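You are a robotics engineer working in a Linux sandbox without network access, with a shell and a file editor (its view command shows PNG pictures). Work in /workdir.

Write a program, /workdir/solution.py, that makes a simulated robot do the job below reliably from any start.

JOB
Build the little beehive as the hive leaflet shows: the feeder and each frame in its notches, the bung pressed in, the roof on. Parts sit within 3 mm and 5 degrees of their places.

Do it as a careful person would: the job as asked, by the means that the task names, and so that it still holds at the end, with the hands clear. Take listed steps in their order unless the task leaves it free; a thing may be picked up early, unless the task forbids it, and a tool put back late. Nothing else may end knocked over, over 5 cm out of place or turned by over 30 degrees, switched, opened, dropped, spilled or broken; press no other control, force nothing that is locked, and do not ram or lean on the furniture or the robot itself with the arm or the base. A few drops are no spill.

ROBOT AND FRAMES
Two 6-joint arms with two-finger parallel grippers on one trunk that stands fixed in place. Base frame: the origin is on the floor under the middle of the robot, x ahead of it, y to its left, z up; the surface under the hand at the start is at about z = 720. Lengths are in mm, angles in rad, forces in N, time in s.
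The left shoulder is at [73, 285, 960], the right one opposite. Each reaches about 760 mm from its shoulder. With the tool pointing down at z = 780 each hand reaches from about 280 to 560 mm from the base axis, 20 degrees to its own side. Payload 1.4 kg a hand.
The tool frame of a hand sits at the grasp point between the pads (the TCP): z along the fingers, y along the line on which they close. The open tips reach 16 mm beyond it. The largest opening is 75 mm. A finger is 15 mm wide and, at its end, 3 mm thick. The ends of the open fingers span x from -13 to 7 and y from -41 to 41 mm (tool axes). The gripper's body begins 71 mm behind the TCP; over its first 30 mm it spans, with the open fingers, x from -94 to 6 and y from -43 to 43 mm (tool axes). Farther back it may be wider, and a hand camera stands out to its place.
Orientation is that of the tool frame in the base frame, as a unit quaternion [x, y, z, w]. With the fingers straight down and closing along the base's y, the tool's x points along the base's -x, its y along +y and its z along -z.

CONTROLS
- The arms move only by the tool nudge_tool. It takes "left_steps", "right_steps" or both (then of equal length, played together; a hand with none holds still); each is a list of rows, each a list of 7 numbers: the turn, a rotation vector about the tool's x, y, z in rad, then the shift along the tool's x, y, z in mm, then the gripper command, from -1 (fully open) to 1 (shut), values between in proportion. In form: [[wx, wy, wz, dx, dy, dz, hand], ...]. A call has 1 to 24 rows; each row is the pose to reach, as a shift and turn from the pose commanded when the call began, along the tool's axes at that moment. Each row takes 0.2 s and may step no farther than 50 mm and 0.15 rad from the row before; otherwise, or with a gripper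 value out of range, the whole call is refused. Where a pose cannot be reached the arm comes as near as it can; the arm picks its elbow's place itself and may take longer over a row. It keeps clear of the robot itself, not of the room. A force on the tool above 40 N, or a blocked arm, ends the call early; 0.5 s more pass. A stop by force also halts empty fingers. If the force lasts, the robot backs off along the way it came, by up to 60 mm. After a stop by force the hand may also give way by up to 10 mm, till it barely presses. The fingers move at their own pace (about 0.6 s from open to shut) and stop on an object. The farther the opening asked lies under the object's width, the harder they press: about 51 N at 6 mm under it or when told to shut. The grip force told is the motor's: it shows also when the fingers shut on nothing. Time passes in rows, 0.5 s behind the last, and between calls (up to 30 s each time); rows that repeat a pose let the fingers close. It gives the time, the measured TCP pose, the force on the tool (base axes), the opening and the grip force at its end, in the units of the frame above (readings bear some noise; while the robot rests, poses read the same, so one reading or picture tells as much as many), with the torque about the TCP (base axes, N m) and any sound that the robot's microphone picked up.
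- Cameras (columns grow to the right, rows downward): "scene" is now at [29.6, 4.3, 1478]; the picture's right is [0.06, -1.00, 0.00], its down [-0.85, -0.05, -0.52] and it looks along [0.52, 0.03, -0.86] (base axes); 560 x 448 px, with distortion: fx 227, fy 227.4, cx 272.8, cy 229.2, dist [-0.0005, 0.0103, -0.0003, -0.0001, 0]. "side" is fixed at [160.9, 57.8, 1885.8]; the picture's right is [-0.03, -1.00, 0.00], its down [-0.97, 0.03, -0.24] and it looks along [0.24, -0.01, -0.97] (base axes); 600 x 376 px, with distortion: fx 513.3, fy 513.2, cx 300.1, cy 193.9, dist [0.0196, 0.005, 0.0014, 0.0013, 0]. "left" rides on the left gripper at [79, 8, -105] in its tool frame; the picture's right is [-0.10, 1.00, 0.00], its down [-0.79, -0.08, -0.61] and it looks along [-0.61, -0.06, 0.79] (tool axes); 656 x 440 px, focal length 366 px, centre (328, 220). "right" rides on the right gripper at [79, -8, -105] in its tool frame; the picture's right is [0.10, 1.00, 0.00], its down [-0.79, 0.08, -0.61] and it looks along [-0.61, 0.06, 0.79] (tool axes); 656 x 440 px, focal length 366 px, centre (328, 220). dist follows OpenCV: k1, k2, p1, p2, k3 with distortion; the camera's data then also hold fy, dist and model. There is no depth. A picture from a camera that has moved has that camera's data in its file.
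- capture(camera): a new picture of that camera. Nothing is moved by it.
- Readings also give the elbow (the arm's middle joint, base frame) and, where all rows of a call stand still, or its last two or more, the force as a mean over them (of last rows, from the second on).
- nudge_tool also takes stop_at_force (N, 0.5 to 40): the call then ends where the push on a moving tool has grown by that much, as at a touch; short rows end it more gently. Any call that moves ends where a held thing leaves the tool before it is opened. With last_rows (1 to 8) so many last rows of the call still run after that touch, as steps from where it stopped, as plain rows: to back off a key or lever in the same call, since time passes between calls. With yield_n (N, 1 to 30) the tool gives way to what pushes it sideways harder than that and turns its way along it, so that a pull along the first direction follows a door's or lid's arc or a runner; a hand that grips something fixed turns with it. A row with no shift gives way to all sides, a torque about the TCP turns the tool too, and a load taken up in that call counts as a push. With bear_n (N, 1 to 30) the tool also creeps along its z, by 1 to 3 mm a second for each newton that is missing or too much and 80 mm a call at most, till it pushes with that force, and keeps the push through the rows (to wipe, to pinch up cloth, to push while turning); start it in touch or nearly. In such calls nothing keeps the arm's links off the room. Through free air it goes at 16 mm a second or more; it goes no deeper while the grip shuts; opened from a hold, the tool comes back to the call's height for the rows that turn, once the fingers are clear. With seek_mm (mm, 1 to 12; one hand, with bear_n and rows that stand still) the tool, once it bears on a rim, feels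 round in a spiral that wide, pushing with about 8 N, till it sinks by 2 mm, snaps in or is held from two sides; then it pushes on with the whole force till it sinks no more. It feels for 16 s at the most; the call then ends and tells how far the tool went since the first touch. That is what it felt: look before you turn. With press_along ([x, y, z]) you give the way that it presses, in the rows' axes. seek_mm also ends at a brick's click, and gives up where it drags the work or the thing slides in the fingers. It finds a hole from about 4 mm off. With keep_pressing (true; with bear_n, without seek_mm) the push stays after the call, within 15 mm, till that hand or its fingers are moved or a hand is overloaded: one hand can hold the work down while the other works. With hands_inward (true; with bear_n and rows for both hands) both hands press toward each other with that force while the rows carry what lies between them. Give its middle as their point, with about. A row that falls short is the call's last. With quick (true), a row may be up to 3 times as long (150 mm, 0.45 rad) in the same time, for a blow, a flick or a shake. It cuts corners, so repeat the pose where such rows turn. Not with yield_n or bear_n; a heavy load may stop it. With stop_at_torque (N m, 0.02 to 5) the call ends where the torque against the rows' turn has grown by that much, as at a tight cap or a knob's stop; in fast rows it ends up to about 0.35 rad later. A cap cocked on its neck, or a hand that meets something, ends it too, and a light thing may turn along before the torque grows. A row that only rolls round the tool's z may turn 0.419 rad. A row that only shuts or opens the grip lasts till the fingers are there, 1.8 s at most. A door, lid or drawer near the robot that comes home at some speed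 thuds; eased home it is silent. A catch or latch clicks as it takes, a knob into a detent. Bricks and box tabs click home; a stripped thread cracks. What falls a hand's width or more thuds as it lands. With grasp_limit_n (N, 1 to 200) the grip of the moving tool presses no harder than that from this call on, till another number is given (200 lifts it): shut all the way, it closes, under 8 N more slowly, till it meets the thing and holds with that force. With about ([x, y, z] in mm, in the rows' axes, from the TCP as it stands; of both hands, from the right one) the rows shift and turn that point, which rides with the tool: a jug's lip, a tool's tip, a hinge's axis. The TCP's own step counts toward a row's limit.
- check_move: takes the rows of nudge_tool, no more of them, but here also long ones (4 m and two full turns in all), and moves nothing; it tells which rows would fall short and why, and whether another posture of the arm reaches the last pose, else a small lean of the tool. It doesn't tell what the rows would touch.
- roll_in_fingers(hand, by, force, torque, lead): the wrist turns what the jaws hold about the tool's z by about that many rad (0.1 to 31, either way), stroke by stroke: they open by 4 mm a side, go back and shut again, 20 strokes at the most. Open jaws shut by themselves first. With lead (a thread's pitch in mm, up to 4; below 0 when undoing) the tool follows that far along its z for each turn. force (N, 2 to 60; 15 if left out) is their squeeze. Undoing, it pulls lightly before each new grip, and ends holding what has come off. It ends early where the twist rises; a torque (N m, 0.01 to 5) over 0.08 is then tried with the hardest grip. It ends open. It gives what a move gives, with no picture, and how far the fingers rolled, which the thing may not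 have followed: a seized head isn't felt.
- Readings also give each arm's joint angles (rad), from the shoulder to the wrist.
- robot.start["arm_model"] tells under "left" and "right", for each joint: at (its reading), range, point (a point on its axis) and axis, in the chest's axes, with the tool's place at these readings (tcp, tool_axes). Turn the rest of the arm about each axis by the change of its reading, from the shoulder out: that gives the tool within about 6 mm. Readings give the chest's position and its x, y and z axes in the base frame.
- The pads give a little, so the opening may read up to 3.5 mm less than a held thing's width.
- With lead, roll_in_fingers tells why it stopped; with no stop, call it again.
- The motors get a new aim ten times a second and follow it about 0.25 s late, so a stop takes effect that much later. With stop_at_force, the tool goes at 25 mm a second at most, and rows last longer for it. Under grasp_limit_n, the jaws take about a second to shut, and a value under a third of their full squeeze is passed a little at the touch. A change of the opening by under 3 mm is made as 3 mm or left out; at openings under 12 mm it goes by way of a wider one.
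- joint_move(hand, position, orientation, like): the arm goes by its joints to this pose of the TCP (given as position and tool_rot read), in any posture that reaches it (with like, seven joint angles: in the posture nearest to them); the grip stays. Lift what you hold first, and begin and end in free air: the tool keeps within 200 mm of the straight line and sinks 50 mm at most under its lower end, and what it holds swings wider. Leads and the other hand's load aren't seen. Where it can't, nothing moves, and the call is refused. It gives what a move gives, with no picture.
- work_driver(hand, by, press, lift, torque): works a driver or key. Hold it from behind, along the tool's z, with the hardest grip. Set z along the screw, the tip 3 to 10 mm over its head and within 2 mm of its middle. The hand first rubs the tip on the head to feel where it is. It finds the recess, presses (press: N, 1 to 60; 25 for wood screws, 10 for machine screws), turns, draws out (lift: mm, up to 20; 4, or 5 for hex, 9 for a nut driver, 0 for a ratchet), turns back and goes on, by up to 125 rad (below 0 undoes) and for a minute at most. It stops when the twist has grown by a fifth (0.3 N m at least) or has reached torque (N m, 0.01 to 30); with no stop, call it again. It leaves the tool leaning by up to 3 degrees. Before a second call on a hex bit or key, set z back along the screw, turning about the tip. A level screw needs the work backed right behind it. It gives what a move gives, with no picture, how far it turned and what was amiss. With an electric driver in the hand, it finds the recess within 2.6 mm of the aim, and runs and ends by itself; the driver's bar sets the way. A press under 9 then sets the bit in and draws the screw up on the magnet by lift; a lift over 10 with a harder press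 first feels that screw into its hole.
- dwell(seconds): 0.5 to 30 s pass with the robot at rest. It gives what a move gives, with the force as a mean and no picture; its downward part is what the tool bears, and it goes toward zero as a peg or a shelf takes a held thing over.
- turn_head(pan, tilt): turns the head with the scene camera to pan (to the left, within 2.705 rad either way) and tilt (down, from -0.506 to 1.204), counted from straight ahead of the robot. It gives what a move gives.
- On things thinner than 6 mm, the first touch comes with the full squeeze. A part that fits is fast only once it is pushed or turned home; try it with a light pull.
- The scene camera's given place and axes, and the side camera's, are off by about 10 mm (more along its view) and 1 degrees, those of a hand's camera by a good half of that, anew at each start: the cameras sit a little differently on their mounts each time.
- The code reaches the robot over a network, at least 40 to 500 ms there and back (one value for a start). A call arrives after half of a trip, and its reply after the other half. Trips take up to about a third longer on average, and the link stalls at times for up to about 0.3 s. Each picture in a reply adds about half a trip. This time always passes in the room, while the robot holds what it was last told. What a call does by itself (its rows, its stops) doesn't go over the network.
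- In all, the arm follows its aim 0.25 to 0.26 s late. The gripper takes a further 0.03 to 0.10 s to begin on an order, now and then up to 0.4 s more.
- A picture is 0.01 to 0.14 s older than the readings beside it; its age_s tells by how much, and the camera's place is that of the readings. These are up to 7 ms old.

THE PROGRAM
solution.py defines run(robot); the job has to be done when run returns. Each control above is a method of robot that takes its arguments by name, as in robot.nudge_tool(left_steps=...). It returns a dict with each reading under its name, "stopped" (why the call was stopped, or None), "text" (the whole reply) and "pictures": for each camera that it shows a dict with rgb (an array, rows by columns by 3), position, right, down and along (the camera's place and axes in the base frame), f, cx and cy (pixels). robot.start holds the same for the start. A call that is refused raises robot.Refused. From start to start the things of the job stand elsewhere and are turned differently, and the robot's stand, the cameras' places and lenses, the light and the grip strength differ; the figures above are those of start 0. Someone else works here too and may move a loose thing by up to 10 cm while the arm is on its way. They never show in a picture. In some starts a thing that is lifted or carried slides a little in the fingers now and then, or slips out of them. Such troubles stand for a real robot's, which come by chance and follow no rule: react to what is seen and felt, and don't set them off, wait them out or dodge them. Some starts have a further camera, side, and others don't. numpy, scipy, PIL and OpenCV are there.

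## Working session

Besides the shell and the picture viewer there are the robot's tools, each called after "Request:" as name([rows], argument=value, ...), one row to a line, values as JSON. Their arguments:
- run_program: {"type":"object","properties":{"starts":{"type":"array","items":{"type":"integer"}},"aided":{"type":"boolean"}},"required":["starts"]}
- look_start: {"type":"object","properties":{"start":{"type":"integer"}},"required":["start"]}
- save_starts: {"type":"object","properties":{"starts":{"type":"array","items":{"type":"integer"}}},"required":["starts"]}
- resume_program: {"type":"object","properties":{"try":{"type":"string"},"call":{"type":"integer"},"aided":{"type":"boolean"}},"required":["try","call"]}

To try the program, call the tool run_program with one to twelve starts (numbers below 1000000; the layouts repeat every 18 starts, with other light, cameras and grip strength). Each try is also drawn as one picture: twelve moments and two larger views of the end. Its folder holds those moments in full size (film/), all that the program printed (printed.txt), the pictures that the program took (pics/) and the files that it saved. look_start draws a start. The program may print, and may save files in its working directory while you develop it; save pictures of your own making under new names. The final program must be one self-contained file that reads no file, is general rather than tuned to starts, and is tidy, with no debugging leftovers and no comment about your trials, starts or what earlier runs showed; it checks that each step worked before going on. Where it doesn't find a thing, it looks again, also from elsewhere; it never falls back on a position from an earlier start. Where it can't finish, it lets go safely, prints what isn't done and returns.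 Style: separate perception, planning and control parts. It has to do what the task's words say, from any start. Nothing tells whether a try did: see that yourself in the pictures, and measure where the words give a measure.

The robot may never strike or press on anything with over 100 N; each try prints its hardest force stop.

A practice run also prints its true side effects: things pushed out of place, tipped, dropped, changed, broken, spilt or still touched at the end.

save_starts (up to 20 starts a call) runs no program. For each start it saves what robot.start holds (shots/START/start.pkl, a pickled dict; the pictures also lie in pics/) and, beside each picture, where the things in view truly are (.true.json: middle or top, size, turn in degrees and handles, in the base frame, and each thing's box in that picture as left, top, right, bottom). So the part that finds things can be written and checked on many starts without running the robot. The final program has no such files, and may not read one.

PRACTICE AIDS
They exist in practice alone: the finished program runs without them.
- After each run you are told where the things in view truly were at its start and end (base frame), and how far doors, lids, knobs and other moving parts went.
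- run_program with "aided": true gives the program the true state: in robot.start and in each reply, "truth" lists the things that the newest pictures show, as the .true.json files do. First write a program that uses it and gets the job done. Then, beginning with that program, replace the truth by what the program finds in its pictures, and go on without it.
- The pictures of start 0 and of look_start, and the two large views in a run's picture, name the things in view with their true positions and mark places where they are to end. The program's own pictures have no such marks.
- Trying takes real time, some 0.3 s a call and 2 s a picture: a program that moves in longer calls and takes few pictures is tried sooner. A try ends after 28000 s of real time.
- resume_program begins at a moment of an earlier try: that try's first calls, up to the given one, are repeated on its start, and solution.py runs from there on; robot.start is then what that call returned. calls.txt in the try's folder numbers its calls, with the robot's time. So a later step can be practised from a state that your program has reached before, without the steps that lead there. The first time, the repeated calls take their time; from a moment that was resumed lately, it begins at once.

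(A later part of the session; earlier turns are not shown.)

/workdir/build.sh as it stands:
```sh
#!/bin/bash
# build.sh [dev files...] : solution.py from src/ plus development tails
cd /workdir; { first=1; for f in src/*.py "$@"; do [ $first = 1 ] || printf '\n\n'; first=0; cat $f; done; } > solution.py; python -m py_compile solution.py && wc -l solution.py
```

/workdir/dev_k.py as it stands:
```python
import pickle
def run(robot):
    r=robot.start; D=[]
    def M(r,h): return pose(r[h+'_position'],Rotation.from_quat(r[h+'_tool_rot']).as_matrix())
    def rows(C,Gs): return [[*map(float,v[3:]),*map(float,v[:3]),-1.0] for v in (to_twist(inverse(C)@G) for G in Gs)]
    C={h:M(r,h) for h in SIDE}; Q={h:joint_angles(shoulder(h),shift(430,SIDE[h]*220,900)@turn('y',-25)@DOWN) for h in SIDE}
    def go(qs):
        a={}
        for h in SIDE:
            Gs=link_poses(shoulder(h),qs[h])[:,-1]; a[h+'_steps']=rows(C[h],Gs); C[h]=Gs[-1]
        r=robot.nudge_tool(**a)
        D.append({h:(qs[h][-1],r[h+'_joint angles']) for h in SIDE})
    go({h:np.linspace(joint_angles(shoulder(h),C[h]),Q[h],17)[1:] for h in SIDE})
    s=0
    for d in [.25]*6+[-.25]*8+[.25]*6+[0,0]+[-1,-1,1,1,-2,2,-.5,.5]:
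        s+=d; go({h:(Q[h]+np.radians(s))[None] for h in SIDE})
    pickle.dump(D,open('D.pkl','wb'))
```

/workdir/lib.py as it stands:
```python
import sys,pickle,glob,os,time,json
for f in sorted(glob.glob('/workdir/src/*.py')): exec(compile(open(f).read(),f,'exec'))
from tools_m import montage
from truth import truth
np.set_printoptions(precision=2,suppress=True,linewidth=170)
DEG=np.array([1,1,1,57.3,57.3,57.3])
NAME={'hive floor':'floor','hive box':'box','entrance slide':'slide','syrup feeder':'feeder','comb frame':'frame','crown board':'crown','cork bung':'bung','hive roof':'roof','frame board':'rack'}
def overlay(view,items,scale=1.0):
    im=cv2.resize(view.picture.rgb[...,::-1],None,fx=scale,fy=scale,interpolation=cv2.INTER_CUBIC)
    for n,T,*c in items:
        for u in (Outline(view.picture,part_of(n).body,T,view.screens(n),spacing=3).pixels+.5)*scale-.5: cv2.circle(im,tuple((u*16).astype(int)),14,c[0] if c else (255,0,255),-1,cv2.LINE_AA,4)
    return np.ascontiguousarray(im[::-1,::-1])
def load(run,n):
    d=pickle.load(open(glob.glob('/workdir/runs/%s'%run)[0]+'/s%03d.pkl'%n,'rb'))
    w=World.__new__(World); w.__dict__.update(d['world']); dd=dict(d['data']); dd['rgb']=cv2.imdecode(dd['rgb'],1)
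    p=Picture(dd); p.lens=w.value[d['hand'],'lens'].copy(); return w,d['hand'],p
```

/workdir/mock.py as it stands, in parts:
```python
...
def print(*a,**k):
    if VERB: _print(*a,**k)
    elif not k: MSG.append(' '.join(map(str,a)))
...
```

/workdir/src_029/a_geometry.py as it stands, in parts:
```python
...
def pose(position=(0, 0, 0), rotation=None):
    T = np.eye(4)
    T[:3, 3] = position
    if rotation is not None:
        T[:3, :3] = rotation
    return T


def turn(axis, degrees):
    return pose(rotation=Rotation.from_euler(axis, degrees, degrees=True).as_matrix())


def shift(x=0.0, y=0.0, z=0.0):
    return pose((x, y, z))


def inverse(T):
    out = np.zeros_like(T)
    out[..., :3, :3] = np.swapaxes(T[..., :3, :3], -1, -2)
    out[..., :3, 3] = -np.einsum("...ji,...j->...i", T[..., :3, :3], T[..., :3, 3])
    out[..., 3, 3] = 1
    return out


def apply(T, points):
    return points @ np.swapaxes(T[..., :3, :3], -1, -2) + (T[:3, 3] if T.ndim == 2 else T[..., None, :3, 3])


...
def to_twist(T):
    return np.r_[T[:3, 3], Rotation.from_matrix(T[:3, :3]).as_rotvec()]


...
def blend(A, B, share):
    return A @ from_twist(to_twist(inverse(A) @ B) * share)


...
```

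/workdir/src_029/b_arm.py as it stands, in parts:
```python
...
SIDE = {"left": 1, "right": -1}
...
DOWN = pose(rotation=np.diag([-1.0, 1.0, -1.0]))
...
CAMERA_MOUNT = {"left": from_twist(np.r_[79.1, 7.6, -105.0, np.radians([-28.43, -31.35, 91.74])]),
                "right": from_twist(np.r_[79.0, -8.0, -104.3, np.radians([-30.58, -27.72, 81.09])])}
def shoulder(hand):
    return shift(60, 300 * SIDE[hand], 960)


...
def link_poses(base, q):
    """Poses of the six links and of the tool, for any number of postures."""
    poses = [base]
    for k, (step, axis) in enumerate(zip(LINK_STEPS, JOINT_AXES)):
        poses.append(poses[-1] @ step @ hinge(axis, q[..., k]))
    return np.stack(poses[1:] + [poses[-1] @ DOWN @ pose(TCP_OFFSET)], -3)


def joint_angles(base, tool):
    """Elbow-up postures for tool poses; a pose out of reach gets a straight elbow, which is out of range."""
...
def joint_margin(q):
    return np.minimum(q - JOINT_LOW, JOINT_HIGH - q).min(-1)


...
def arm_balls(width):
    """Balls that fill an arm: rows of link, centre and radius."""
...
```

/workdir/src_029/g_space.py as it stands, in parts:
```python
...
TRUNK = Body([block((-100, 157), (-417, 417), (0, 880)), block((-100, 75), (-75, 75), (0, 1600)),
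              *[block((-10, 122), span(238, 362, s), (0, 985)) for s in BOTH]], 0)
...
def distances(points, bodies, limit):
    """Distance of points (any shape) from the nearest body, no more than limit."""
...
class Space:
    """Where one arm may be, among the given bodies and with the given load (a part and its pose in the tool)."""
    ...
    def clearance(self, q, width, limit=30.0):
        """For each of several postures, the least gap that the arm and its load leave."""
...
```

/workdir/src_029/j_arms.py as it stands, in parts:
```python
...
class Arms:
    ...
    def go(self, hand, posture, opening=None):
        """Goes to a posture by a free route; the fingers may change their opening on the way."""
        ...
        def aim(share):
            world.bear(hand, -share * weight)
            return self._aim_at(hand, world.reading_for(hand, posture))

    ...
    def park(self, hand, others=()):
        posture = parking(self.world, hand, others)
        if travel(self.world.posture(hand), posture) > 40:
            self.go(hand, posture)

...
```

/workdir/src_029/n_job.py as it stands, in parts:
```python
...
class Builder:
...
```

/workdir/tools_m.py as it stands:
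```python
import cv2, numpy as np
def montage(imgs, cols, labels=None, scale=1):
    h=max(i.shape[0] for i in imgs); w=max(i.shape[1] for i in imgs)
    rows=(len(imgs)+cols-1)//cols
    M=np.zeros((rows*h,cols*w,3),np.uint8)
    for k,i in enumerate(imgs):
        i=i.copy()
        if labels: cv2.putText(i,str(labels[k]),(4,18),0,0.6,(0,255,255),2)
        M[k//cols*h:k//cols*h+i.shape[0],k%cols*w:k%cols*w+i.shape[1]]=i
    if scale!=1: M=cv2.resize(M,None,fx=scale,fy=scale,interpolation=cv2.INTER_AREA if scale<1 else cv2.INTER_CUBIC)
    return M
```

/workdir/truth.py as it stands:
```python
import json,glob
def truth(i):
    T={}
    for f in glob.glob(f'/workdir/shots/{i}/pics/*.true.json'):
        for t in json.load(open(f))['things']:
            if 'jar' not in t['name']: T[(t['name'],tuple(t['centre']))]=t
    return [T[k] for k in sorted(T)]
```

View /workdir/v/out.png

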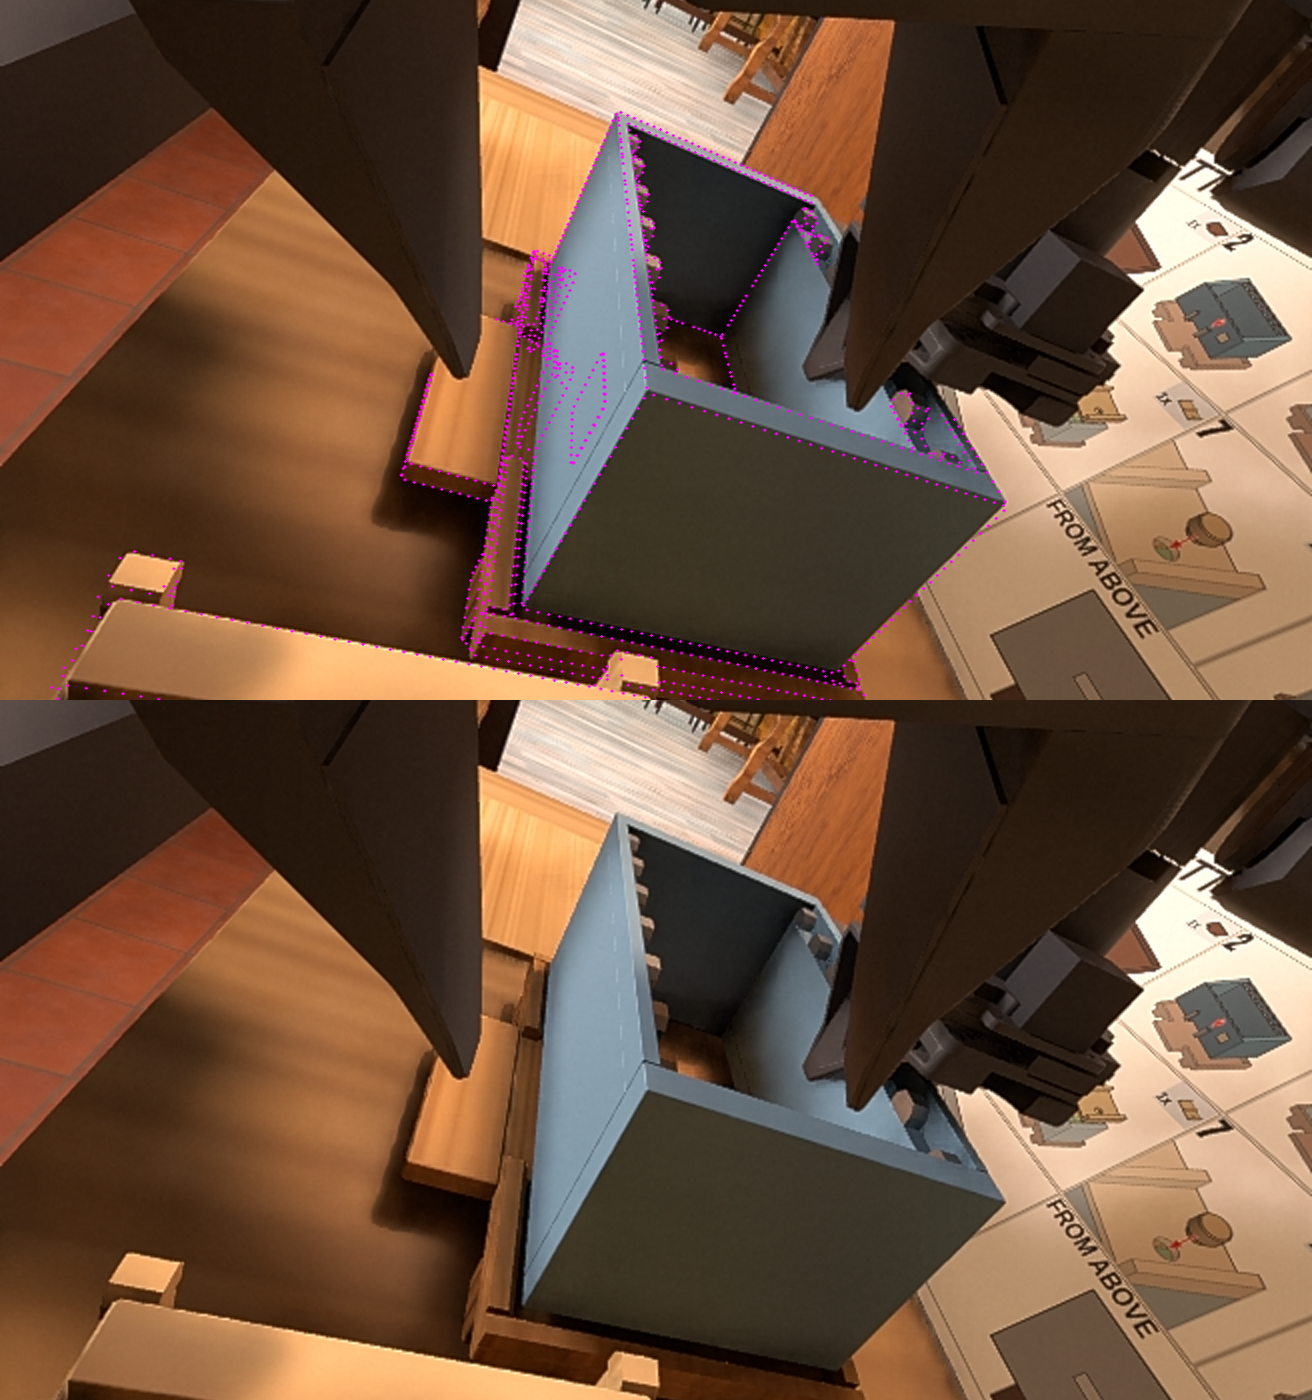

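```bash
cd /workdir; grep -n 'search box' runs/029_start66/log.txt | cut -c1-200; grep -n 'search box' runs/029_start*/log.txt | cut -c1-200 | head -20; awk '$1>=500 && $1<=530' runs/029_start66/trace.txt | cut -c1-150; cat src/f_search.py
```

```text
45:  search box 0.88:576(245,385,780|178/0) 0.89:576(237,386,781|-1/0) 0.72:360(238,417,781|-2/0)
55:  search box 0.87:913(241,384,781|-2/0) 0.87:897(249,384,782|178/0) 0.87:897(249,384,782|178/0)
251:  search box 0.87:674(270,437,780|1/0) 0.87:610(278,437,780|-178/0) 0.87:610(278,439,780|-178/0)
runs/029_start58/log.txt:47:  search box 0.83:422(456,377,783|-3/0) 0.82:369(465,377,784|175/0) 0.82:369(464,377,785|175/0)
runs/029_start60/log.txt:42:  search box 0.95:793(447,393,780|-4/0) 0.93:649(455,395,781|175/0) 0.74:379(454,429,782|175/0)
runs/029_start60/log.txt:568:  search box 0.74:236(508,57,799|-7/1) 0.75:201(523,59,795|172/1) 0.75:200(517,56,798|172/1)
runs/029_start62/log.txt:42:  search box 0.94:424(397,426,783|-14/0) 0.91:378(405,424,782|165/0) 0.91:378(406,424,781|165/0)
runs/029_start66/log.txt:45:  search box 0.88:576(245,385,780|178/0) 0.89:576(237,386,781|-1/0) 0.72:360(238,417,781|-2/0)
runs/029_start66/log.txt:55:  search box 0.87:913(241,384,781|-2/0) 0.87:897(249,384,782|178/0) 0.87:897(249,384,782|178/0)
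runs/029_start66/log.txt:251:  search box 0.87:674(270,437,780|1/0) 0.87:610(278,437,780|-178/0) 0.87:610(278,439,780|-178/0)
runs/029_start69/log.txt:38:  search box 0.92:572(324,325,781|1/0) 0.89:560(332,327,781|-178/0) 0.72:359(323,361,780|1/1)
runs/029_start69/log.txt:48:  search box 0.95:1018(323,326,781|1/0) 0.92:958(331,328,781|-178/0) 0.92:957(331,328,780|-178/0)
runs/029_start71/log.txt:41:  search box 0.93:578(532,360,782|-1/1) 0.91:504(540,360,782|178/1) 0.73:299(539,328,782|178/0)
501 r 2 t913.8 [398.5  -3.7 936.3] lead [-0.4 -0.3  2.1] [ 0.5 -0.   0.4] F [4.1 4.2 0.3] w 37.5 0.1 
502 r 14 t917.5 [ 211.6 -380.9  796.3] lead [-1.6  2.6 -0.3] [-0.   0.2 -0.3] F [-1.5  1.1 -0.1] w 45.3 0.0 
504 r 2 t919.8 [ 210.6 -390.   767.7] lead [-3.1  1.5 -4. ] [0.4 0.3 0.2] F [1.8 1.9 2.2] w 45.3 0.1 
505 r 1 t920.8 [ 210.3 -390.9  767.7] lead [-3.5  1.2 -5.1] [0.2 0.3 0.2] F [0.8 0.8 1.1] w 45.3 0.1 
506 r 6 t921.8 [ 210.3 -390.9  767.7] lead [ -4.5  -6.9 -28.4] [0.3 0.2 0.2] F [0.3 0.1 1.9] w 45.3 0.1 
507 r 5 t923.7 [ 212.2 -360.9  844.2] lead [ -1.1 -10.2 -26.8] [-0.5 -0.3 -0.2] F [-1.2 -0.5 -1.5] w 45.3 0.2 
508 l 15 t927.5 [ 199.1  513.1 1245.3] lead [ 158.9 -606.9    1.2] [   9.2   62.6 -137.4] F [-0.6  1.2  3.9] w 74.7 0.0 
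509 r 12 t930.8 [ 276.6 -416.1 1233.1] lead [ -3.7 -11.  -27.8] [-0.   0.1  0.1] F [ 0.   1.7 -4.8] w 45.3 0.1 
510 r 14 t935.2 [ 212.4 -402.9  797.5] lead [ -5.   -9.  -28.4] [ 0.3  0.4 -0.2] F [-0.2  1.8  0.3] w 45.3 0.0 
512 r 2 t937.5 [ 211.9 -401.2  770.9] lead [ -5.6  -8.1 -32.1] [0.2 0.2 0.2] F [ 0.1 -1.   2.5] w 45.3 0.0 
513 r 1 t938.5 [ 211.8 -401.3  771. ] lead [ -6.2  -7.7 -33.8] [ 0.3  0.  -0.1] F [0.2 0.6 1. ] w 45.3 0.1 
514 r 1 t939.6 [ 211.7 -401.2  771. ] lead [ -6.6  -7.2 -35.6] [ 0.2  0.  -0.1] F [ 0.2 -0.6  0.6] w 45.3 0.0 
515 r 1 t940.6 [ 211.7 -401.2  770.9] lead [ -7.1  -6.7 -37.2] [ 0.2 -0.  -0.1] F [-0.2  0.5  0.5] w 45.3 0.0 
516 r 6 t941.6 [ 211.7 -401.2  770.9] lead [ -8.3  -6.7 -62.6] [ 0.2 -0.  -0.1] F [ 0.1 -0.5  0.7] w 45.3 0.1 
517 r 5 t943.4 [ 214.4 -399.4  852.3] lead [ -6.7  -9.3 -59.7] [-0.1 -0.7 -0.2] F [-0.7 -1.2 -1.7] w 45.3 0.1 
518 r 11 t946.5 [ 272.5 -417.3 1234.3] lead [ -8.8  -9.3 -60.8] [-0.2 -0.6  0.4] F [-0.6  0.8 -5.2] w 45.3 0.0 
519 r 13 t950.5 [ 213.9 -401.8  797.5] lead [ -9.1  -7.5 -62.4] [ 0.1 -0.  -0.6] F [-2.9  3.3  1.1] w 45.3 0.1 
521 r 2 t952.3 [ 213.4 -401.7  793.3] lead [-11.3  -6.8 -89.1] [-0.1  0.5 -0.2] F [ 0.3 -0.2  0.5] w 45.3 0.0 
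522 r 13 t955.8 [ 275.1 -415.8 1233.1] lead [ -9.6  -7.9 -86.8] [-0.1  0.   0.1] F [1.4 0.4 1.7] w 45.3 0.0 
523 r 13 t960.0 [ 213.1 -377.3  795. ] lead [-13.8  -9.5 -90.6] [ 0.   0.6 -0.5] F [ 0.3 -1.5  1.3] w 45.3 0.1 
525 r 2 t962.1 [ 213.  -377.2  795. ] lead [ -16.2  -21.7 -119.3] [ 1.   0.  -0.1] F [ 0.4 -0.5  1.7] w 45.3 0.0 
526 r 13 t965.6 [ 273.4 -419.3 1234.1] lead [ -15.3  -26.1 -117.7] [ 1.2 -0.2  0.4] F [ 1.   0.1 -1.8] w 45.3 0.2 
527 r 14 t969.9 [ 212.6 -403.6  798.6] lead [ -17.1  -17.1 -119.7] [ 1.2  0.6 -0.3] F [-0.1 -0.9  1.6] w 45.3 0.0 
529 r 2 t972.0 [ 211.8 -403.   793.7] lead [ -17.5  -14.3 -146.1] [0.5 0.3 0.2] F [0.5 0.  1.4] w 45.3 0.1 
530 r 14 t975.7 [ 273.8 -417.1 1234.8] lead [ -15.2  -19.1 -145. ] [ 0.4 -0.   0.8] F [-0.3 -0.5 -2.2] w 45.3 0.1 
# ======================================================================================
# Perception III: searching pictures for a part that may lie anywhere
# ======================================================================================

CELL = 3.0


def colour_map(picture, material):
    """How well each pixel's hue suits a material, judged against the wood that fills most of the picture."""
    log = cv2.GaussianBlur(np.log(picture.rgb.astype(np.float32) + 6), (0, 0), 1.2)
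    red, yellow = log[..., 0] - log[..., 1], log[..., 1] - log[..., 2]
    wooden = (red > 0.15) & (yellow > 0.25) & (picture.rgb[..., 0] > 70)
    if wooden.sum() > 500:
        red, yellow = red - np.median(red[wooden]), yellow - np.median(yellow[wooden])
    else:
        red, yellow = red - 0.35, yellow - 0.5
    lead = {"paint": -red - 0.25, "metal": np.minimum(-yellow - 0.08, red + 0.45), "comb": yellow - 0.25}[material]
    return (0.5 + 0.5 * np.tanh(lead / 0.1)) * (picture.rgb.max(2) > 25)


class View:
    """A picture with its camera's pose and the arms that stood in its way; some parts may be left out of account."""

    def __init__(self, world, hand, picture, without=()):
        self.world, self.hand, self.picture, self.without = world, hand, picture, without
        self.camera, J = world.camera(hand)
        if "floor" in world.holder and "floor" not in without:
            J = seen_from(world.frame("floor"), (self.camera, J))[1]
        self.back, self.doubt = inverse(self.camera), J @ world.P @ J.T + spread(1.0, 0.15)
        self.arms = [(body, self.back @ T, 2.0) for body, T in arm_bodies(world, hand)[:1]]
        self.arms += [(body, self.back @ T, 6.0) for body, T in arm_bodies(world, OTHER[hand])]
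        self.eye = self.camera[:3, 3]
        self.colour = functools.lru_cache(maxsize=None)(functools.partial(colour_map, picture))

    def screens(self, name):
        """All that may hide a part: bodies, their poses in the camera, and how far to keep from their outlines."""
        return self.arms + [(part_of(other).body, self.back @ self.world.pose(other), 0.3)
                            for other in self.world.holder if other not in (name, *self.without)]

    def shows(self, points, name=None):
        """Which points in the room are in the picture and not hidden."""
        seen = apply(self.back, points)
        return unscreened(seen, (seen[:, 2] > 20) & self.picture.inside(self.picture.project(seen), 15), self.screens(name))

    def colours(self, name, T):
        """How well each of a part's coloured faces that are in sight shows its colour."""
        part = part_of(name)
        points = np.reshape([point for point, _ in part.patches], (-1, 3))
        seen = apply(T, points)
        pixels = self.picture.project(seen)
        shown = unscreened(seen, (seen[:, 2] > 20) & self.picture.inside(pixels), self.screens(name))
        shown &= ~part.body.hides(points, inverse(T)[:3, 3])
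        rows, columns = self.picture.index(pixels)
        return [self.colour(part.patches[k][1])[rows[k], columns[k]] for k in np.flatnonzero(shown)]

    def evidence(self, name):
        """Per direction and pixel, how much nearer an edge of no other known thing is than usual; and where arms are."""
        near = (m[..., 2] * np.exp(-(m[..., 0] ** 2 + m[..., 1] ** 2) / 12.0) for m in map(np.float32, self.picture.maps))
        evidence = np.array([n - 0.6 * cv2.blur(n, (25, 25)) for n in near])
        covered = np.zeros(evidence.shape[1:], np.uint8)
        for body, S, _ in self.screens(name):
            if body.spacing:
                outline = Outline(self.picture, body, S, spacing=0.1)
                for (u, v), (a, b), number in zip(outline.pixels, outline.normals, direction_bins(outline.normals)):
                    cv2.line(evidence[number], (int(u + 3 * b), int(v - 3 * a)), (int(u - 3 * b), int(v + 3 * a)), 0, 5)
            else:
                for corners in (apply(S, solid.corners) for solid in body.solids):
                    if (corners[:, 2] > 5).any():
                        hull = cv2.convexHull(np.clip(self.picture.project(corners), -3000, 3000).astype(np.int32))
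                        cv2.fillConvexPoly(covered, hull, 1)
        return evidence, cv2.dilate(covered, np.ones((7, 7), np.uint8)) > 0


def top_features(part, rest):
    """Edge points (with their directions) and colour patches that show from above when the part lies so."""
    body = part.body
    eyes = [apply(inverse(rest), np.array([400.0 * a, 400.0 * b, 1000])) for a in BOTH for b in BOTH]
    votes = sum(np.bincount(body.visible(eye), minlength=len(body.points)) for eye in eyes)
    index = np.flatnonzero(votes >= 3)
    index = index[np.argsort((index * 0.618034) % 1)[:110]]
    patches = [(apply(rest, point), material) for point, material in part.patches
               if not any(body.hides(point[None], eye)[0] for eye in eyes)]
    return apply(rest, body.points[index]), body.along[index] @ rest[:3, :3].T, patches


def kept(method):
    """Keeps a method's results in its object."""
    def wrapper(self, *arguments):
        if (method, arguments) not in self.kept:
            self.kept[method, arguments] = method(self, *arguments)
        return self.kept[method, arguments]

    return wrapper


class Sweep:
    """Tries a part at every turn and every place between two corners, in several views at once."""

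    def __init__(self, views, name, low, high):
        self.views, self.part = views, part_of(name)
        self.evidence = [view.evidence(name) for view in views]
        self.border = int(self.part.body.radius / CELL) + 2
        self.xs, self.ys = (np.arange(low[k] - self.border * CELL, high[k] + self.border * CELL, CELL) for k in (0, 1))
        self.ground = np.dstack([*np.meshgrid(self.xs, self.ys, indexing="ij"), np.zeros((len(self.xs), len(self.ys)))])
        self.kept = {}

    @kept
    def level(self, z):
        """For each view: rays to the places at a height, their pixels, and which of them show."""
        out = []
        for view, (_, covered) in zip(self.views, self.evidence):
            seen = apply(view.back, self.ground + z * UP).astype(np.float32)
            pixels = view.picture.project(seen)
            index = tuple(map(np.int16, view.picture.index(pixels)))
            shown = (seen[..., 2] > 20) & view.picture.inside(pixels) & ~covered[index]
            out.append((seen[..., :2] / np.maximum(seen[..., 2:], 1), index, shown))
        return out

    def pooled(self, z, values):
        shown = [shown for _, _, shown in self.level(z)]
        return ((sum(v * s for v, s in zip(values, shown)) + 0.05) / (sum(shown) + 0.5)).astype(np.float32)

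    @kept
    def edges(self, z, heading, slope):
        values = []
        for view, (evidence, _), (ray, index, _) in zip(self.views, self.evidence, self.level(z)):
            way = view.back[:3, :3] @ (turn("z", heading) @ turn("y", -slope))[:3, 0]
            values.append(evidence[(direction_bins((way[:2] - ray * way[2])[..., ::-1] * [-1, 1]), *index)])
        return self.pooled(z, values)

    @kept
    def colours(self, z, material):
        return self.pooled(z, [view.colour(material)[index] for view, (_, index, _) in zip(self.views, self.level(z))])

    def window(self, layer, point):
        i, j = (self.border + np.round(point[:2] / CELL)).astype(int)
        return layer[i:i + len(self.xs) - 2 * self.border, j:j + len(self.ys) - 2 * self.border]

    def best(self, rest, count):
        """The best poses of the part, lying so, each with its score."""
        rest = pose(-apply(rest, self.part.body.middle) * [1, 1, 0]) @ rest
        points, along, patches = top_features(self.part, rest)
        turns = len(self.part.alike) if rest[2, 2] ** 2 > 0.99 else 1
        yaws = np.arange(0, 360 / turns, min(15, 1.3 * np.degrees(1 / self.border)))
        scores = []
        for R in (turn("z", yaw)[:3, :3] for yaw in yaws):
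            score = 0
            for point, way in zip(points @ R.T, along @ R.T):
                heading, slope = np.round(np.degrees([np.arctan2(way[1], way[0]), np.arcsin(np.clip(way[2], -1, 1))]) / 15)
                slope *= -1 if heading % 24 >= 12 else 1
                score += self.window(self.edges(5 * round(point[2] / 5), 15 * (heading % 12), 15 * slope), point)
            score /= len(points)
            for point, material in patches:
                score += 0.3 / len(patches) * self.window(self.colours(10 * round(point[2] / 10), material), R @ point)
            scores.append(score)
        best, which = np.max(scores, 0), np.argmax(scores, 0)
        peaks = np.argwhere(best >= cv2.dilate(best, np.ones((7, 7), np.uint8)))
        return [(best[i, j], shift(self.xs[self.border + i], self.ys[self.border + j]) @ turn("z", yaws[which[i, j]]) @ rest)
                for i, j in peaks[np.argsort(-best[tuple(peaks.T)])[:count]]]


def lying_doubt(part, T, mm=3.0, degrees=2.5):
    """Covariance of a part that was found lying at about T: it may stand on a board or lean on its edge."""
    level = inverse(T) @ pose(apply(T, part.body.middle))
    return doubt_about(level, (mm, mm, min(5.0, 2.5 * part.wobble)), (part.wobble, part.wobble, degrees))


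class Sighting:
    """A guess of a part's pose, fitted to one view after the other and rated by them all."""

    def __init__(self, name, T, covariance):
        self.name, self.T, self.covariance = name, T, covariance
        self.hits, self.count, self.colours, self.match = 0.0, 0, [], None

    def add(self, view):
        A = adjoint(inverse(self.T) @ view.camera)
        slip = A @ view.doubt @ A.T
        T = view.back @ self.T
        if not self.count:
            slip = self._less_lateral(slip, T)
        self.match = match = fit_body(view.picture, part_of(self.name).body, T, self.covariance + slip, view.screens(self.name))
        if match.count:
            told = match.information[:6, :6]
            gain = self.covariance @ np.linalg.inv(np.eye(6) + told @ (self.covariance + slip))
            if match.score > 0.45:
                self.T = self.T @ from_twist(gain @ (match.pull[:6] + told @ to_twist(inverse(T) @ match.T)))
                self.covariance = self.covariance - 0.85 * gain @ told @ self.covariance
            outline = Outline(view.picture, part_of(self.name).body, match.T, view.screens(self.name), spacing=0.1)
            share = np.minimum(outline.lengths / 4, 1)
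            self.hits += share @ view.picture.edge_offsets(outline.pixels, outline.normals, 0.9)[2]
            self.count += share.sum()
            self.colours += view.colours(self.name, match.T)
        return self

    def _less_lateral(self, slip, T):
        """A guess made from a picture lies about right across that picture, wherever its camera truly was."""
        middle = part_of(self.name).body.middle
        ray = unit(middle - inverse(T)[:3, 3])
        H = np.vstack([skew(ray) @ np.c_[np.eye(3), -skew(middle)] / 3.0, np.r_[0, 0, 0, self.T[2, :3]] / 0.03])
        return slip - slip @ H.T @ np.linalg.solve(H @ slip @ H.T + np.eye(4), H @ slip)

    @property
    def rating(self):
        """How well the part fits, from 0 to about 1."""
        return (self.hits + 0.3 * 25) / (self.count + 25) + 0.25 * (sum(self.colours) + 1.2) / (len(self.colours) + 2) - 0.15

    @property
    def weight(self):
        """How much speaks for the guess, all told."""
        return (self.rating - 0.45) * (self.count + 25)

    def differs(self, other):
        part = part_of(self.name)
        apart = np.linalg.norm(apply(self.T, part.body.middle) - apply(other.T, part.body.middle))
        return apart > 20 or min(gap(self.T, other.T @ T)[1] for T in part.alike) > 30


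def is_taken(world, name, T):
    """Whether another known thing fills the room that this one would take at T."""
    body = part_of(name).body
    return (distances(apply(T, body.box_middles), scenery(world, [name]), 1.0) < -2).mean() > 0.4


def search(views, name, rests, low, high, guesses=(), fits=6):
    """Sightings of a part that suit the views and do not sink below its rests, the best first."""
    part, sweep = part_of(name), Sweep(views, name, low, high)
    found = sorted((entry for rest in rests for entry in sweep.best(rest, fits)), key=lambda entry: -entry[0])
    guesses = [*guesses, *[T for _, T in found if not is_taken(views[0].world, name, T)][:fits]]

    def sight(T):
        sighting = Sighting(name, T, lying_doubt(part, T))
        for view in sorted(views, key=lambda v: -len(Outline(v.picture, part.body, v.back @ T, v.arms))):
            sighting.add(view)
        return sighting

    sightings = sorted(map(sight, guesses), key=lambda sighting: -sighting.weight)
    for _ in range(2):
        twins = [sight(best.T @ T) for best in sightings[:1] for T in part.lookalikes]
        sightings = sorted(sightings + twins, key=lambda sighting: -sighting.weight)
        if not twins or sightings[0] not in twins:
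            break
    lowest = min(TABLE, *[apply(rest, part.body.corners)[:, 2].min() for rest in rests])
    return [s for s in sightings if apply(s.T, part.body.corners)[:, 2].min() > lowest - 9]
```

```bash
cd /workdir; export OMP_NUM_THREADS=1 OPENBLAS_NUM_THREADS=1; grep -l check_move *.py; cat > t_.py <<'E'
from lib import *
import pickle
np.set_printoptions(precision=2,suppress=True,linewidth=200)
C=pickle.load(open('runs/029_start66/calls.pkl','rb'))
for c in C:
    if c[0] in (502,506,510,516,521,525,529):
        q=joint_angles(shoulder(c[1]),c[3]); L=link_poses(shoulder(c[1]),q)
        b=arm_balls(45); P=np.array([apply(L[int(r[0])],r[1:4]) for r in b]); d=distances(P,[(TRUNK,pose())],100.)-b[:,4]; k=d.argmin()
        print(c[0],'q',q,'x axis',c[3][:3,0],'z',c[3][:3,2],'elbow',L[2][:3,3].round(),'wrist',L[4][:3,3].round(),'cam',apply(c[3],CAMERA_MOUNT['right'][:3,3]).round(),'nearest',b[k],P[k].round(),d[k].round())
E
python t_.py; sed -n 500,530p runs/029_start66/calls.txt | cut -c1-300 | head -12; grep -h -B2 -A12 check_move dev_k.py | head -60
```

```text
502 q [-0.39 -0.18  2.78  0.39 -0.34 -1.17] x axis [ 0.01  0.93 -0.36] z [ 0.01 -0.36 -0.93] elbow [  36. -290. 1220.] wrist [ 210. -362.  967.] cam [ 204. -269.  865.] nearest [  6. -25. -30. -80.  17.] [ 181. -375.  880.] 7.0
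506 q [-0.46  0.01  2.8   0.19 -0.31 -1.1 ] x axis [ 0.02  0.94 -0.34] z [-0.02 -0.34 -0.94] elbow [  80. -310. 1224.] wrist [ 212. -376.  939.] cam [ 205. -281.  839.] nearest [  6. -45. -30. -80.  17.] [ 181. -406.  859.] 7.0
510 q [-0.73  0.1   2.53  0.51  0.   -0.6 ] x axis [-0.23  0.97 -0.  ] z [ 0. -0. -1.] elbow [  94. -331. 1223.] wrist [ 222. -445.  964.] cam [ 186. -328.  902.] nearest [  6.    8.4 -44.5 -54.    0. ] [ 167. -405.  851.] 10.0
516 q [-0.72  0.2   2.57  0.36 -0.   -0.6 ] x axis [-0.25  0.97 -0.  ] z [-0. -0. -1.] elbow [ 115. -348. 1219.] wrist [ 223. -443.  937.] cam [ 185. -326.  875.] nearest [  6.    8.4 -44.5 -54.    0. ] [ 167. -404.  825.] 10.0
521 q [-0.76  0.09  2.57  0.48  0.   -0.82] x axis [ 0.01  1.   -0.  ] z [ 0. -0. -1.] elbow [  91. -330. 1223.] wrist [ 212. -445.  960.] cam [ 206. -322.  897.] nearest [  6.  -5. -30. -80.  17.] [ 183. -406.  873.] 9.0
525 q [-0.37 -0.14  2.75  0.41 -0.34 -1.19] x axis [ 0.    0.94 -0.35] z [-0.02 -0.35 -0.94] elbow [  45. -294. 1221.] wrist [ 216. -360.  966.] cam [ 207. -267.  865.] nearest [  6. -25. -30. -80.  17.] [ 184. -372.  879.] 10.0
529 q [-0.73  0.12  2.54  0.49  0.   -0.59] x axis [-0.25  0.97  0.  ] z [ 0.  0. -1.] elbow [  98. -334. 1222.] wrist [ 223. -446.  960.] cam [ 184. -329.  898.] nearest [  6.    8.4 -44.5 -54.    0. ] [ 167. -406.  848.] 10.0
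500 910.8 s capture
501 913.8 s nudge_tool
502 917.5 s nudge_tool
503 917.8 s capture
504 919.8 s nudge_tool
505 920.8 s nudge_tool
506 921.8 s nudge_tool
507 923.7 s nudge_tool
508 927.5 s nudge_tool
509 930.8 s nudge_tool
510 935.2 s nudge_tool
511 935.5 s capture
```

```bash
cd /workdir; cat > dev_probe.py <<'E'
import pickle
def run(robot):
    b=Builder(robot); w=b.world; rng=np.random.default_rng(1); out=[]
    for h in SIDE: b.arms.park(h)
    for hand in ('right','left'):
        s=SIDE[hand]
        T0=shift(300,340*s,1000)@DOWN
        q=joint_angles(shoulder(hand),T0)
        b.arms.go(hand,q); cmd=b.arms.aim[hand]
        n=0
        while n<(330 if hand=='right' else 120):
            R=turn('z',rng.uniform(-130,130))@turn('y',rng.uniform(-55,45))@turn('x',rng.uniform(-40,40))@DOWN
            T=shift(rng.uniform(170,300),s*rng.uniform(150,520),rng.uniform(735,860))@R
            A=shift(90,0,130)@T
            qs=joint_angles(shoulder(hand),np.array([blend(cmd,A,.5),A,blend(A,T,.5),T]))
            if joint_margin(qs).min()<.08: continue
            sp=Space(w,hand,[(TRUNK,pose())]); c=sp.clearance(qs,75,80.)
            if not -25<c[-1]<45 or c[:2].min()<40: continue
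            rows=[[*map(float,v[3:]),*map(float,v[:3]),-1.0] for v in (to_twist(inverse(cmd)@P) for P in (A,T))]
            try: r=robot.check_move(**{hand+'_steps':rows})
            except robot.Refused as e: r={'text':'REFUSED '+str(e)}
            out.append((hand,A,T,c[-1],r['text'])); n+=1
            if len(out)<6: print(c[-1].round(),r)
        b.arms.park(hand)
    pickle.dump(out,open('probe.pkl','wb'))
E
./build.sh dev_probe.py
```

```text
2730 solution.py
```

Request:
run_program(starts=[66])

```text
start 66: the program ran to its end; ended at 155 s after 456 calls; force stops 0; side effects: none; picture: runs/030_start66/film.png
truly, at the start (base frame, mm): hive box middle [260.0, 382.0, 782.0], turned 88.0 degrees; entrance slide middle [470.0, -136.0, 735.0], turned -73.0 degrees; comb frame middle [308.0, -140.0, 776.0], turned -90.0 degrees; comb frame middle [308.0, -174.0, 776.0], turned -90.0 degrees; comb frame middle [308.0, -208.0, 776.0], turned -90.0 degrees; comb frame middle [308.0, -242.0, 776.0], turned -90.0 degrees; comb frame middle [308.0, -276.0, 776.0], turned -90.0 degrees; syrup feeder middle [308.0, -310.0, 776.0], turned -90.0 degrees; crown board middle [498.0, -340.0, 743.0], turned -63.0 degrees; hive roof middle [524.0, 394.0, 763.0], turned 170.0 degrees; cork bung middle [210.0, -401.0, 731.0], turned 104.0 degrees; hive floor middle [395.0, 50.0, 739.0], turned -90.0 degrees; frame board middle [390.0, -270.0, 767.0], turned -90.0 degrees; bottled plums jar middle [336.0, -670.0, 1003.0], turned 168.0 degrees; bottled plums jar middle [213.0, -670.0, 1003.0], turned -176.0 degrees; hive box board middle [380.0, 370.0, 725.0], turned -90.0 degrees
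truly, at the end (base frame, mm): hive box middle [260.0, 382.0, 782.0], turned 88.0 degrees; entrance slide middle [470.0, -136.0, 735.0], turned -73.0 degrees; comb frame middle [308.0, -140.0, 776.0], turned -90.0 degrees; comb frame middle [308.0, -174.0, 776.0], turned -90.0 degrees; comb frame middle [308.0, -208.0, 776.0], turned -90.0 degrees; comb frame middle [308.0, -242.0, 776.0], turned -90.0 degrees; comb frame middle [308.0, -276.0, 776.0], turned -90.0 degrees; syrup feeder middle [308.0, -310.0, 776.0], turned -90.0 degrees; crown board middle [498.0, -340.0, 743.0], turned -63.0 degrees; hive roof middle [524.0, 394.0, 763.0], turned 170.0 degrees; cork bung middle [210.0, -401.0, 731.0], turned 104.0 degrees; bottled plums jar middle [336.0, -670.0, 1003.0], turned 168.0 degrees; bottled plums jar middle [213.0, -670.0, 1003.0], turned -176.0 degrees
-12.0 {'stopped': None, 'text': "right hand would fall short: row 2 (row 2: the arm would meet the robot's body; short by 6.0 mm and 0.0 rad; no clear posture reaches the last pose from here)", 'right hand would fall short': "row 2 (row 2: the arm would meet the robot's body; short by 6.0 mm and 0.0 rad; no clear posture reaches the last pose from here)", 'pictures': {}}
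-13.0 {'stopped': None, 'text': "right hand would fall short: row 2 (row 2: the arm would meet the robot's body; short by 8.0 mm and 0.0 rad; no clear posture reaches the last pose from here; it does with the tool turned by [-0.244, 0.436, -0.157] rad about the base axes)", 'right hand would fall short': "row 2 (row 2: the arm would meet the robot's body; short by 8.0 mm and 0.0 rad; no clear posture reaches the last pose from here; it does with the tool turned by [-0.244, 0.436, -0.157] rad about the base axes)", 'pictures': {}}
-22.0 {'stopped': None, 'text': 'every row is in reach', 'every row is in reach': '', 'pictures': {}}
-1.0 {'stopped': None, 'text': 'every row is in reach', 'every row is in reach': '', 'pictures': {}}
35.0 {'stopped': None, 'text': 'every row is in reach', 'every row is in reach': '', 'pictures': {}}
```

```bash
cd /workdir; export OMP_NUM_THREADS=1 OPENBLAS_NUM_THREADS=1; cat > t_.py <<'E'
from lib import *
import pickle,re,collections
D=pickle.load(open('runs/030_start66/probe.pkl','rb'))
print(collections.Counter(re.sub(r'[-\d.]+','#',t)[:110] for *_,t in D).most_common(12))
bad=np.array(['body' in t for *_,t in D]); c=np.array([d[3] for d in D])
for lo in range(-25,45,5): m=(c>=lo)&(c<lo+5); print(lo,m.sum(),bad[m].sum())
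b=arm_balls(75)
for d in sorted([d for d in D if 'body' in d[4]],key=lambda d:-d[3])[:14]:
    h,A,T,cl,t=d; q=joint_angles(shoulder(h),T); L=link_poses(shoulder(h),q)
    P=np.array([apply(L[int(r[0])],r[1:4]) for r in b]); dd=distances(P,[(TRUNK,pose())],100.)-b[:,4]; k=dd.argmin()
    print(h[0],round(cl),T[:3,3].round(),'q',q,b[k],P[k].round(),re.findall(r'row \d: .*?mm',t)[0][-20:])
E
python t_.py
```

```text
[('every row is in reach', 338), ("right hand would fall short: row # (row #: the arm would meet the robot's body; short by # mm and # rad; no cl", 92), ("left hand would fall short: row # (row #: the arm would meet the robot's body; short by # mm and # rad; no cle", 19), ("right hand would fall short: row # (row #: the arm would meet the robot's body; short by # mm and # rad; anoth", 1)]
-25 34 21
-20 28 21
-15 34 24
-10 39 24
-5 29 13
0 34 6
5 35 3
10 45 0
15 40 0
20 26 0
25 30 0
30 29 0
35 28 0
40 19 0
r 9 [ 196. -514.  791.] q [-0.88  0.07  2.63  0.28  0.06  1.92] [  6.   -59.33  48.5  -64.    13.  ] [ 175. -433.  845.] dy; short by 12.0 mm
r 8 [ 245. -401.  794.] q [-0.91  0.23  2.52  0.46  0.29 -1.02] [  6.   -30.67 -48.5  -64.    13.  ] [ 178. -425.  842.] ody; short by 5.0 mm
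r 8 [ 179. -380.  829.] q [-0.43  0.02  2.49  0.8   0.02  0.62] [ 6.   5.3 40.2 15.8  0. ] [ 165. -340.  819.] ody; short by 9.0 mm
r 3 [ 264. -279.  856.] q [ 0.66  0.23  2.34  1.06 -0.94 -1.79] [   6.   85.   -8. -122.   19.] [ 181. -155.  854.] ody; short by 6.0 mm
r 3 [ 206. -425.  777.] q [-1.11  0.64  2.18  0.83  0.28 -0.77] [  6.    7.4 -50.7 -29.    0. ] [ 160. -418.  814.] dy; short by 32.0 mm
r 2 [ 193. -468.  750.] q [-1.31  0.34  2.68 -0.01  0.34 -0.81] [   6.     44.67    0.   -128.     11.  ] [ 170. -426.  877.] dy; short by 78.0 mm
r 2 [ 257. -399.  808.] q [-0.86  0.01  2.68  0.31  0.26 -1.28] [  6.   -59.33 -48.5  -64.    13.  ] [ 170. -428.  846.] dy; short by 25.0 mm
r 1 [ 202. -434.  761.] q [-0.06  0.52  2.62  0.28 -0.56  1.4 ] [  6.    8.4  59.5 -54.    0. ] [ 159. -401.  821.] dy; short by 14.0 mm
r 0 [ 214. -505.  836.] q [-0.38  0.01  2.96 -0.29 -0.64  1.92] [  6.  -45.   48.5 -64.   13. ] [ 171. -424.  841.] dy; short by 15.0 mm
r 0 [ 298. -370.  807.] q [-0.1  -0.13  2.88 -0.25 -0.38 -0.39] [   6.   85.   -8. -122.   19.] [ 178. -290.  841.] dy; short by 10.0 mm
r 0 [ 225. -468.  850.] q [-0.34 -0.27  2.81  0.08 -0.81 -0.61] [   6.   85.   -8. -122.   19.] [ 178. -327.  859.] ody; short by 5.0 mm
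r -1 [ 198. -332.  800.] q [-0.6   0.42  2.37  0.8   0.23 -0.32] [  6.    8.4 -59.5 -54.    0. ] [ 156. -381.  848.] dy; short by 18.0 mm
r -2 [ 199. -395.  763.] q [-0.24  0.27  2.62  0.38 -0.58 -1.03] [  6.    8.4 -59.5 -54.    0. ] [ 155. -374.  827.] dy; short by 22.0 mm
l -3 [173. 453. 750.] q [ 1.11  0.47  2.37  0.7  -0.44 -1.84] [  6.   -5.4 -40.2  15.8   0. ] [155. 413. 750.] dy; short by 64.0 mm
```

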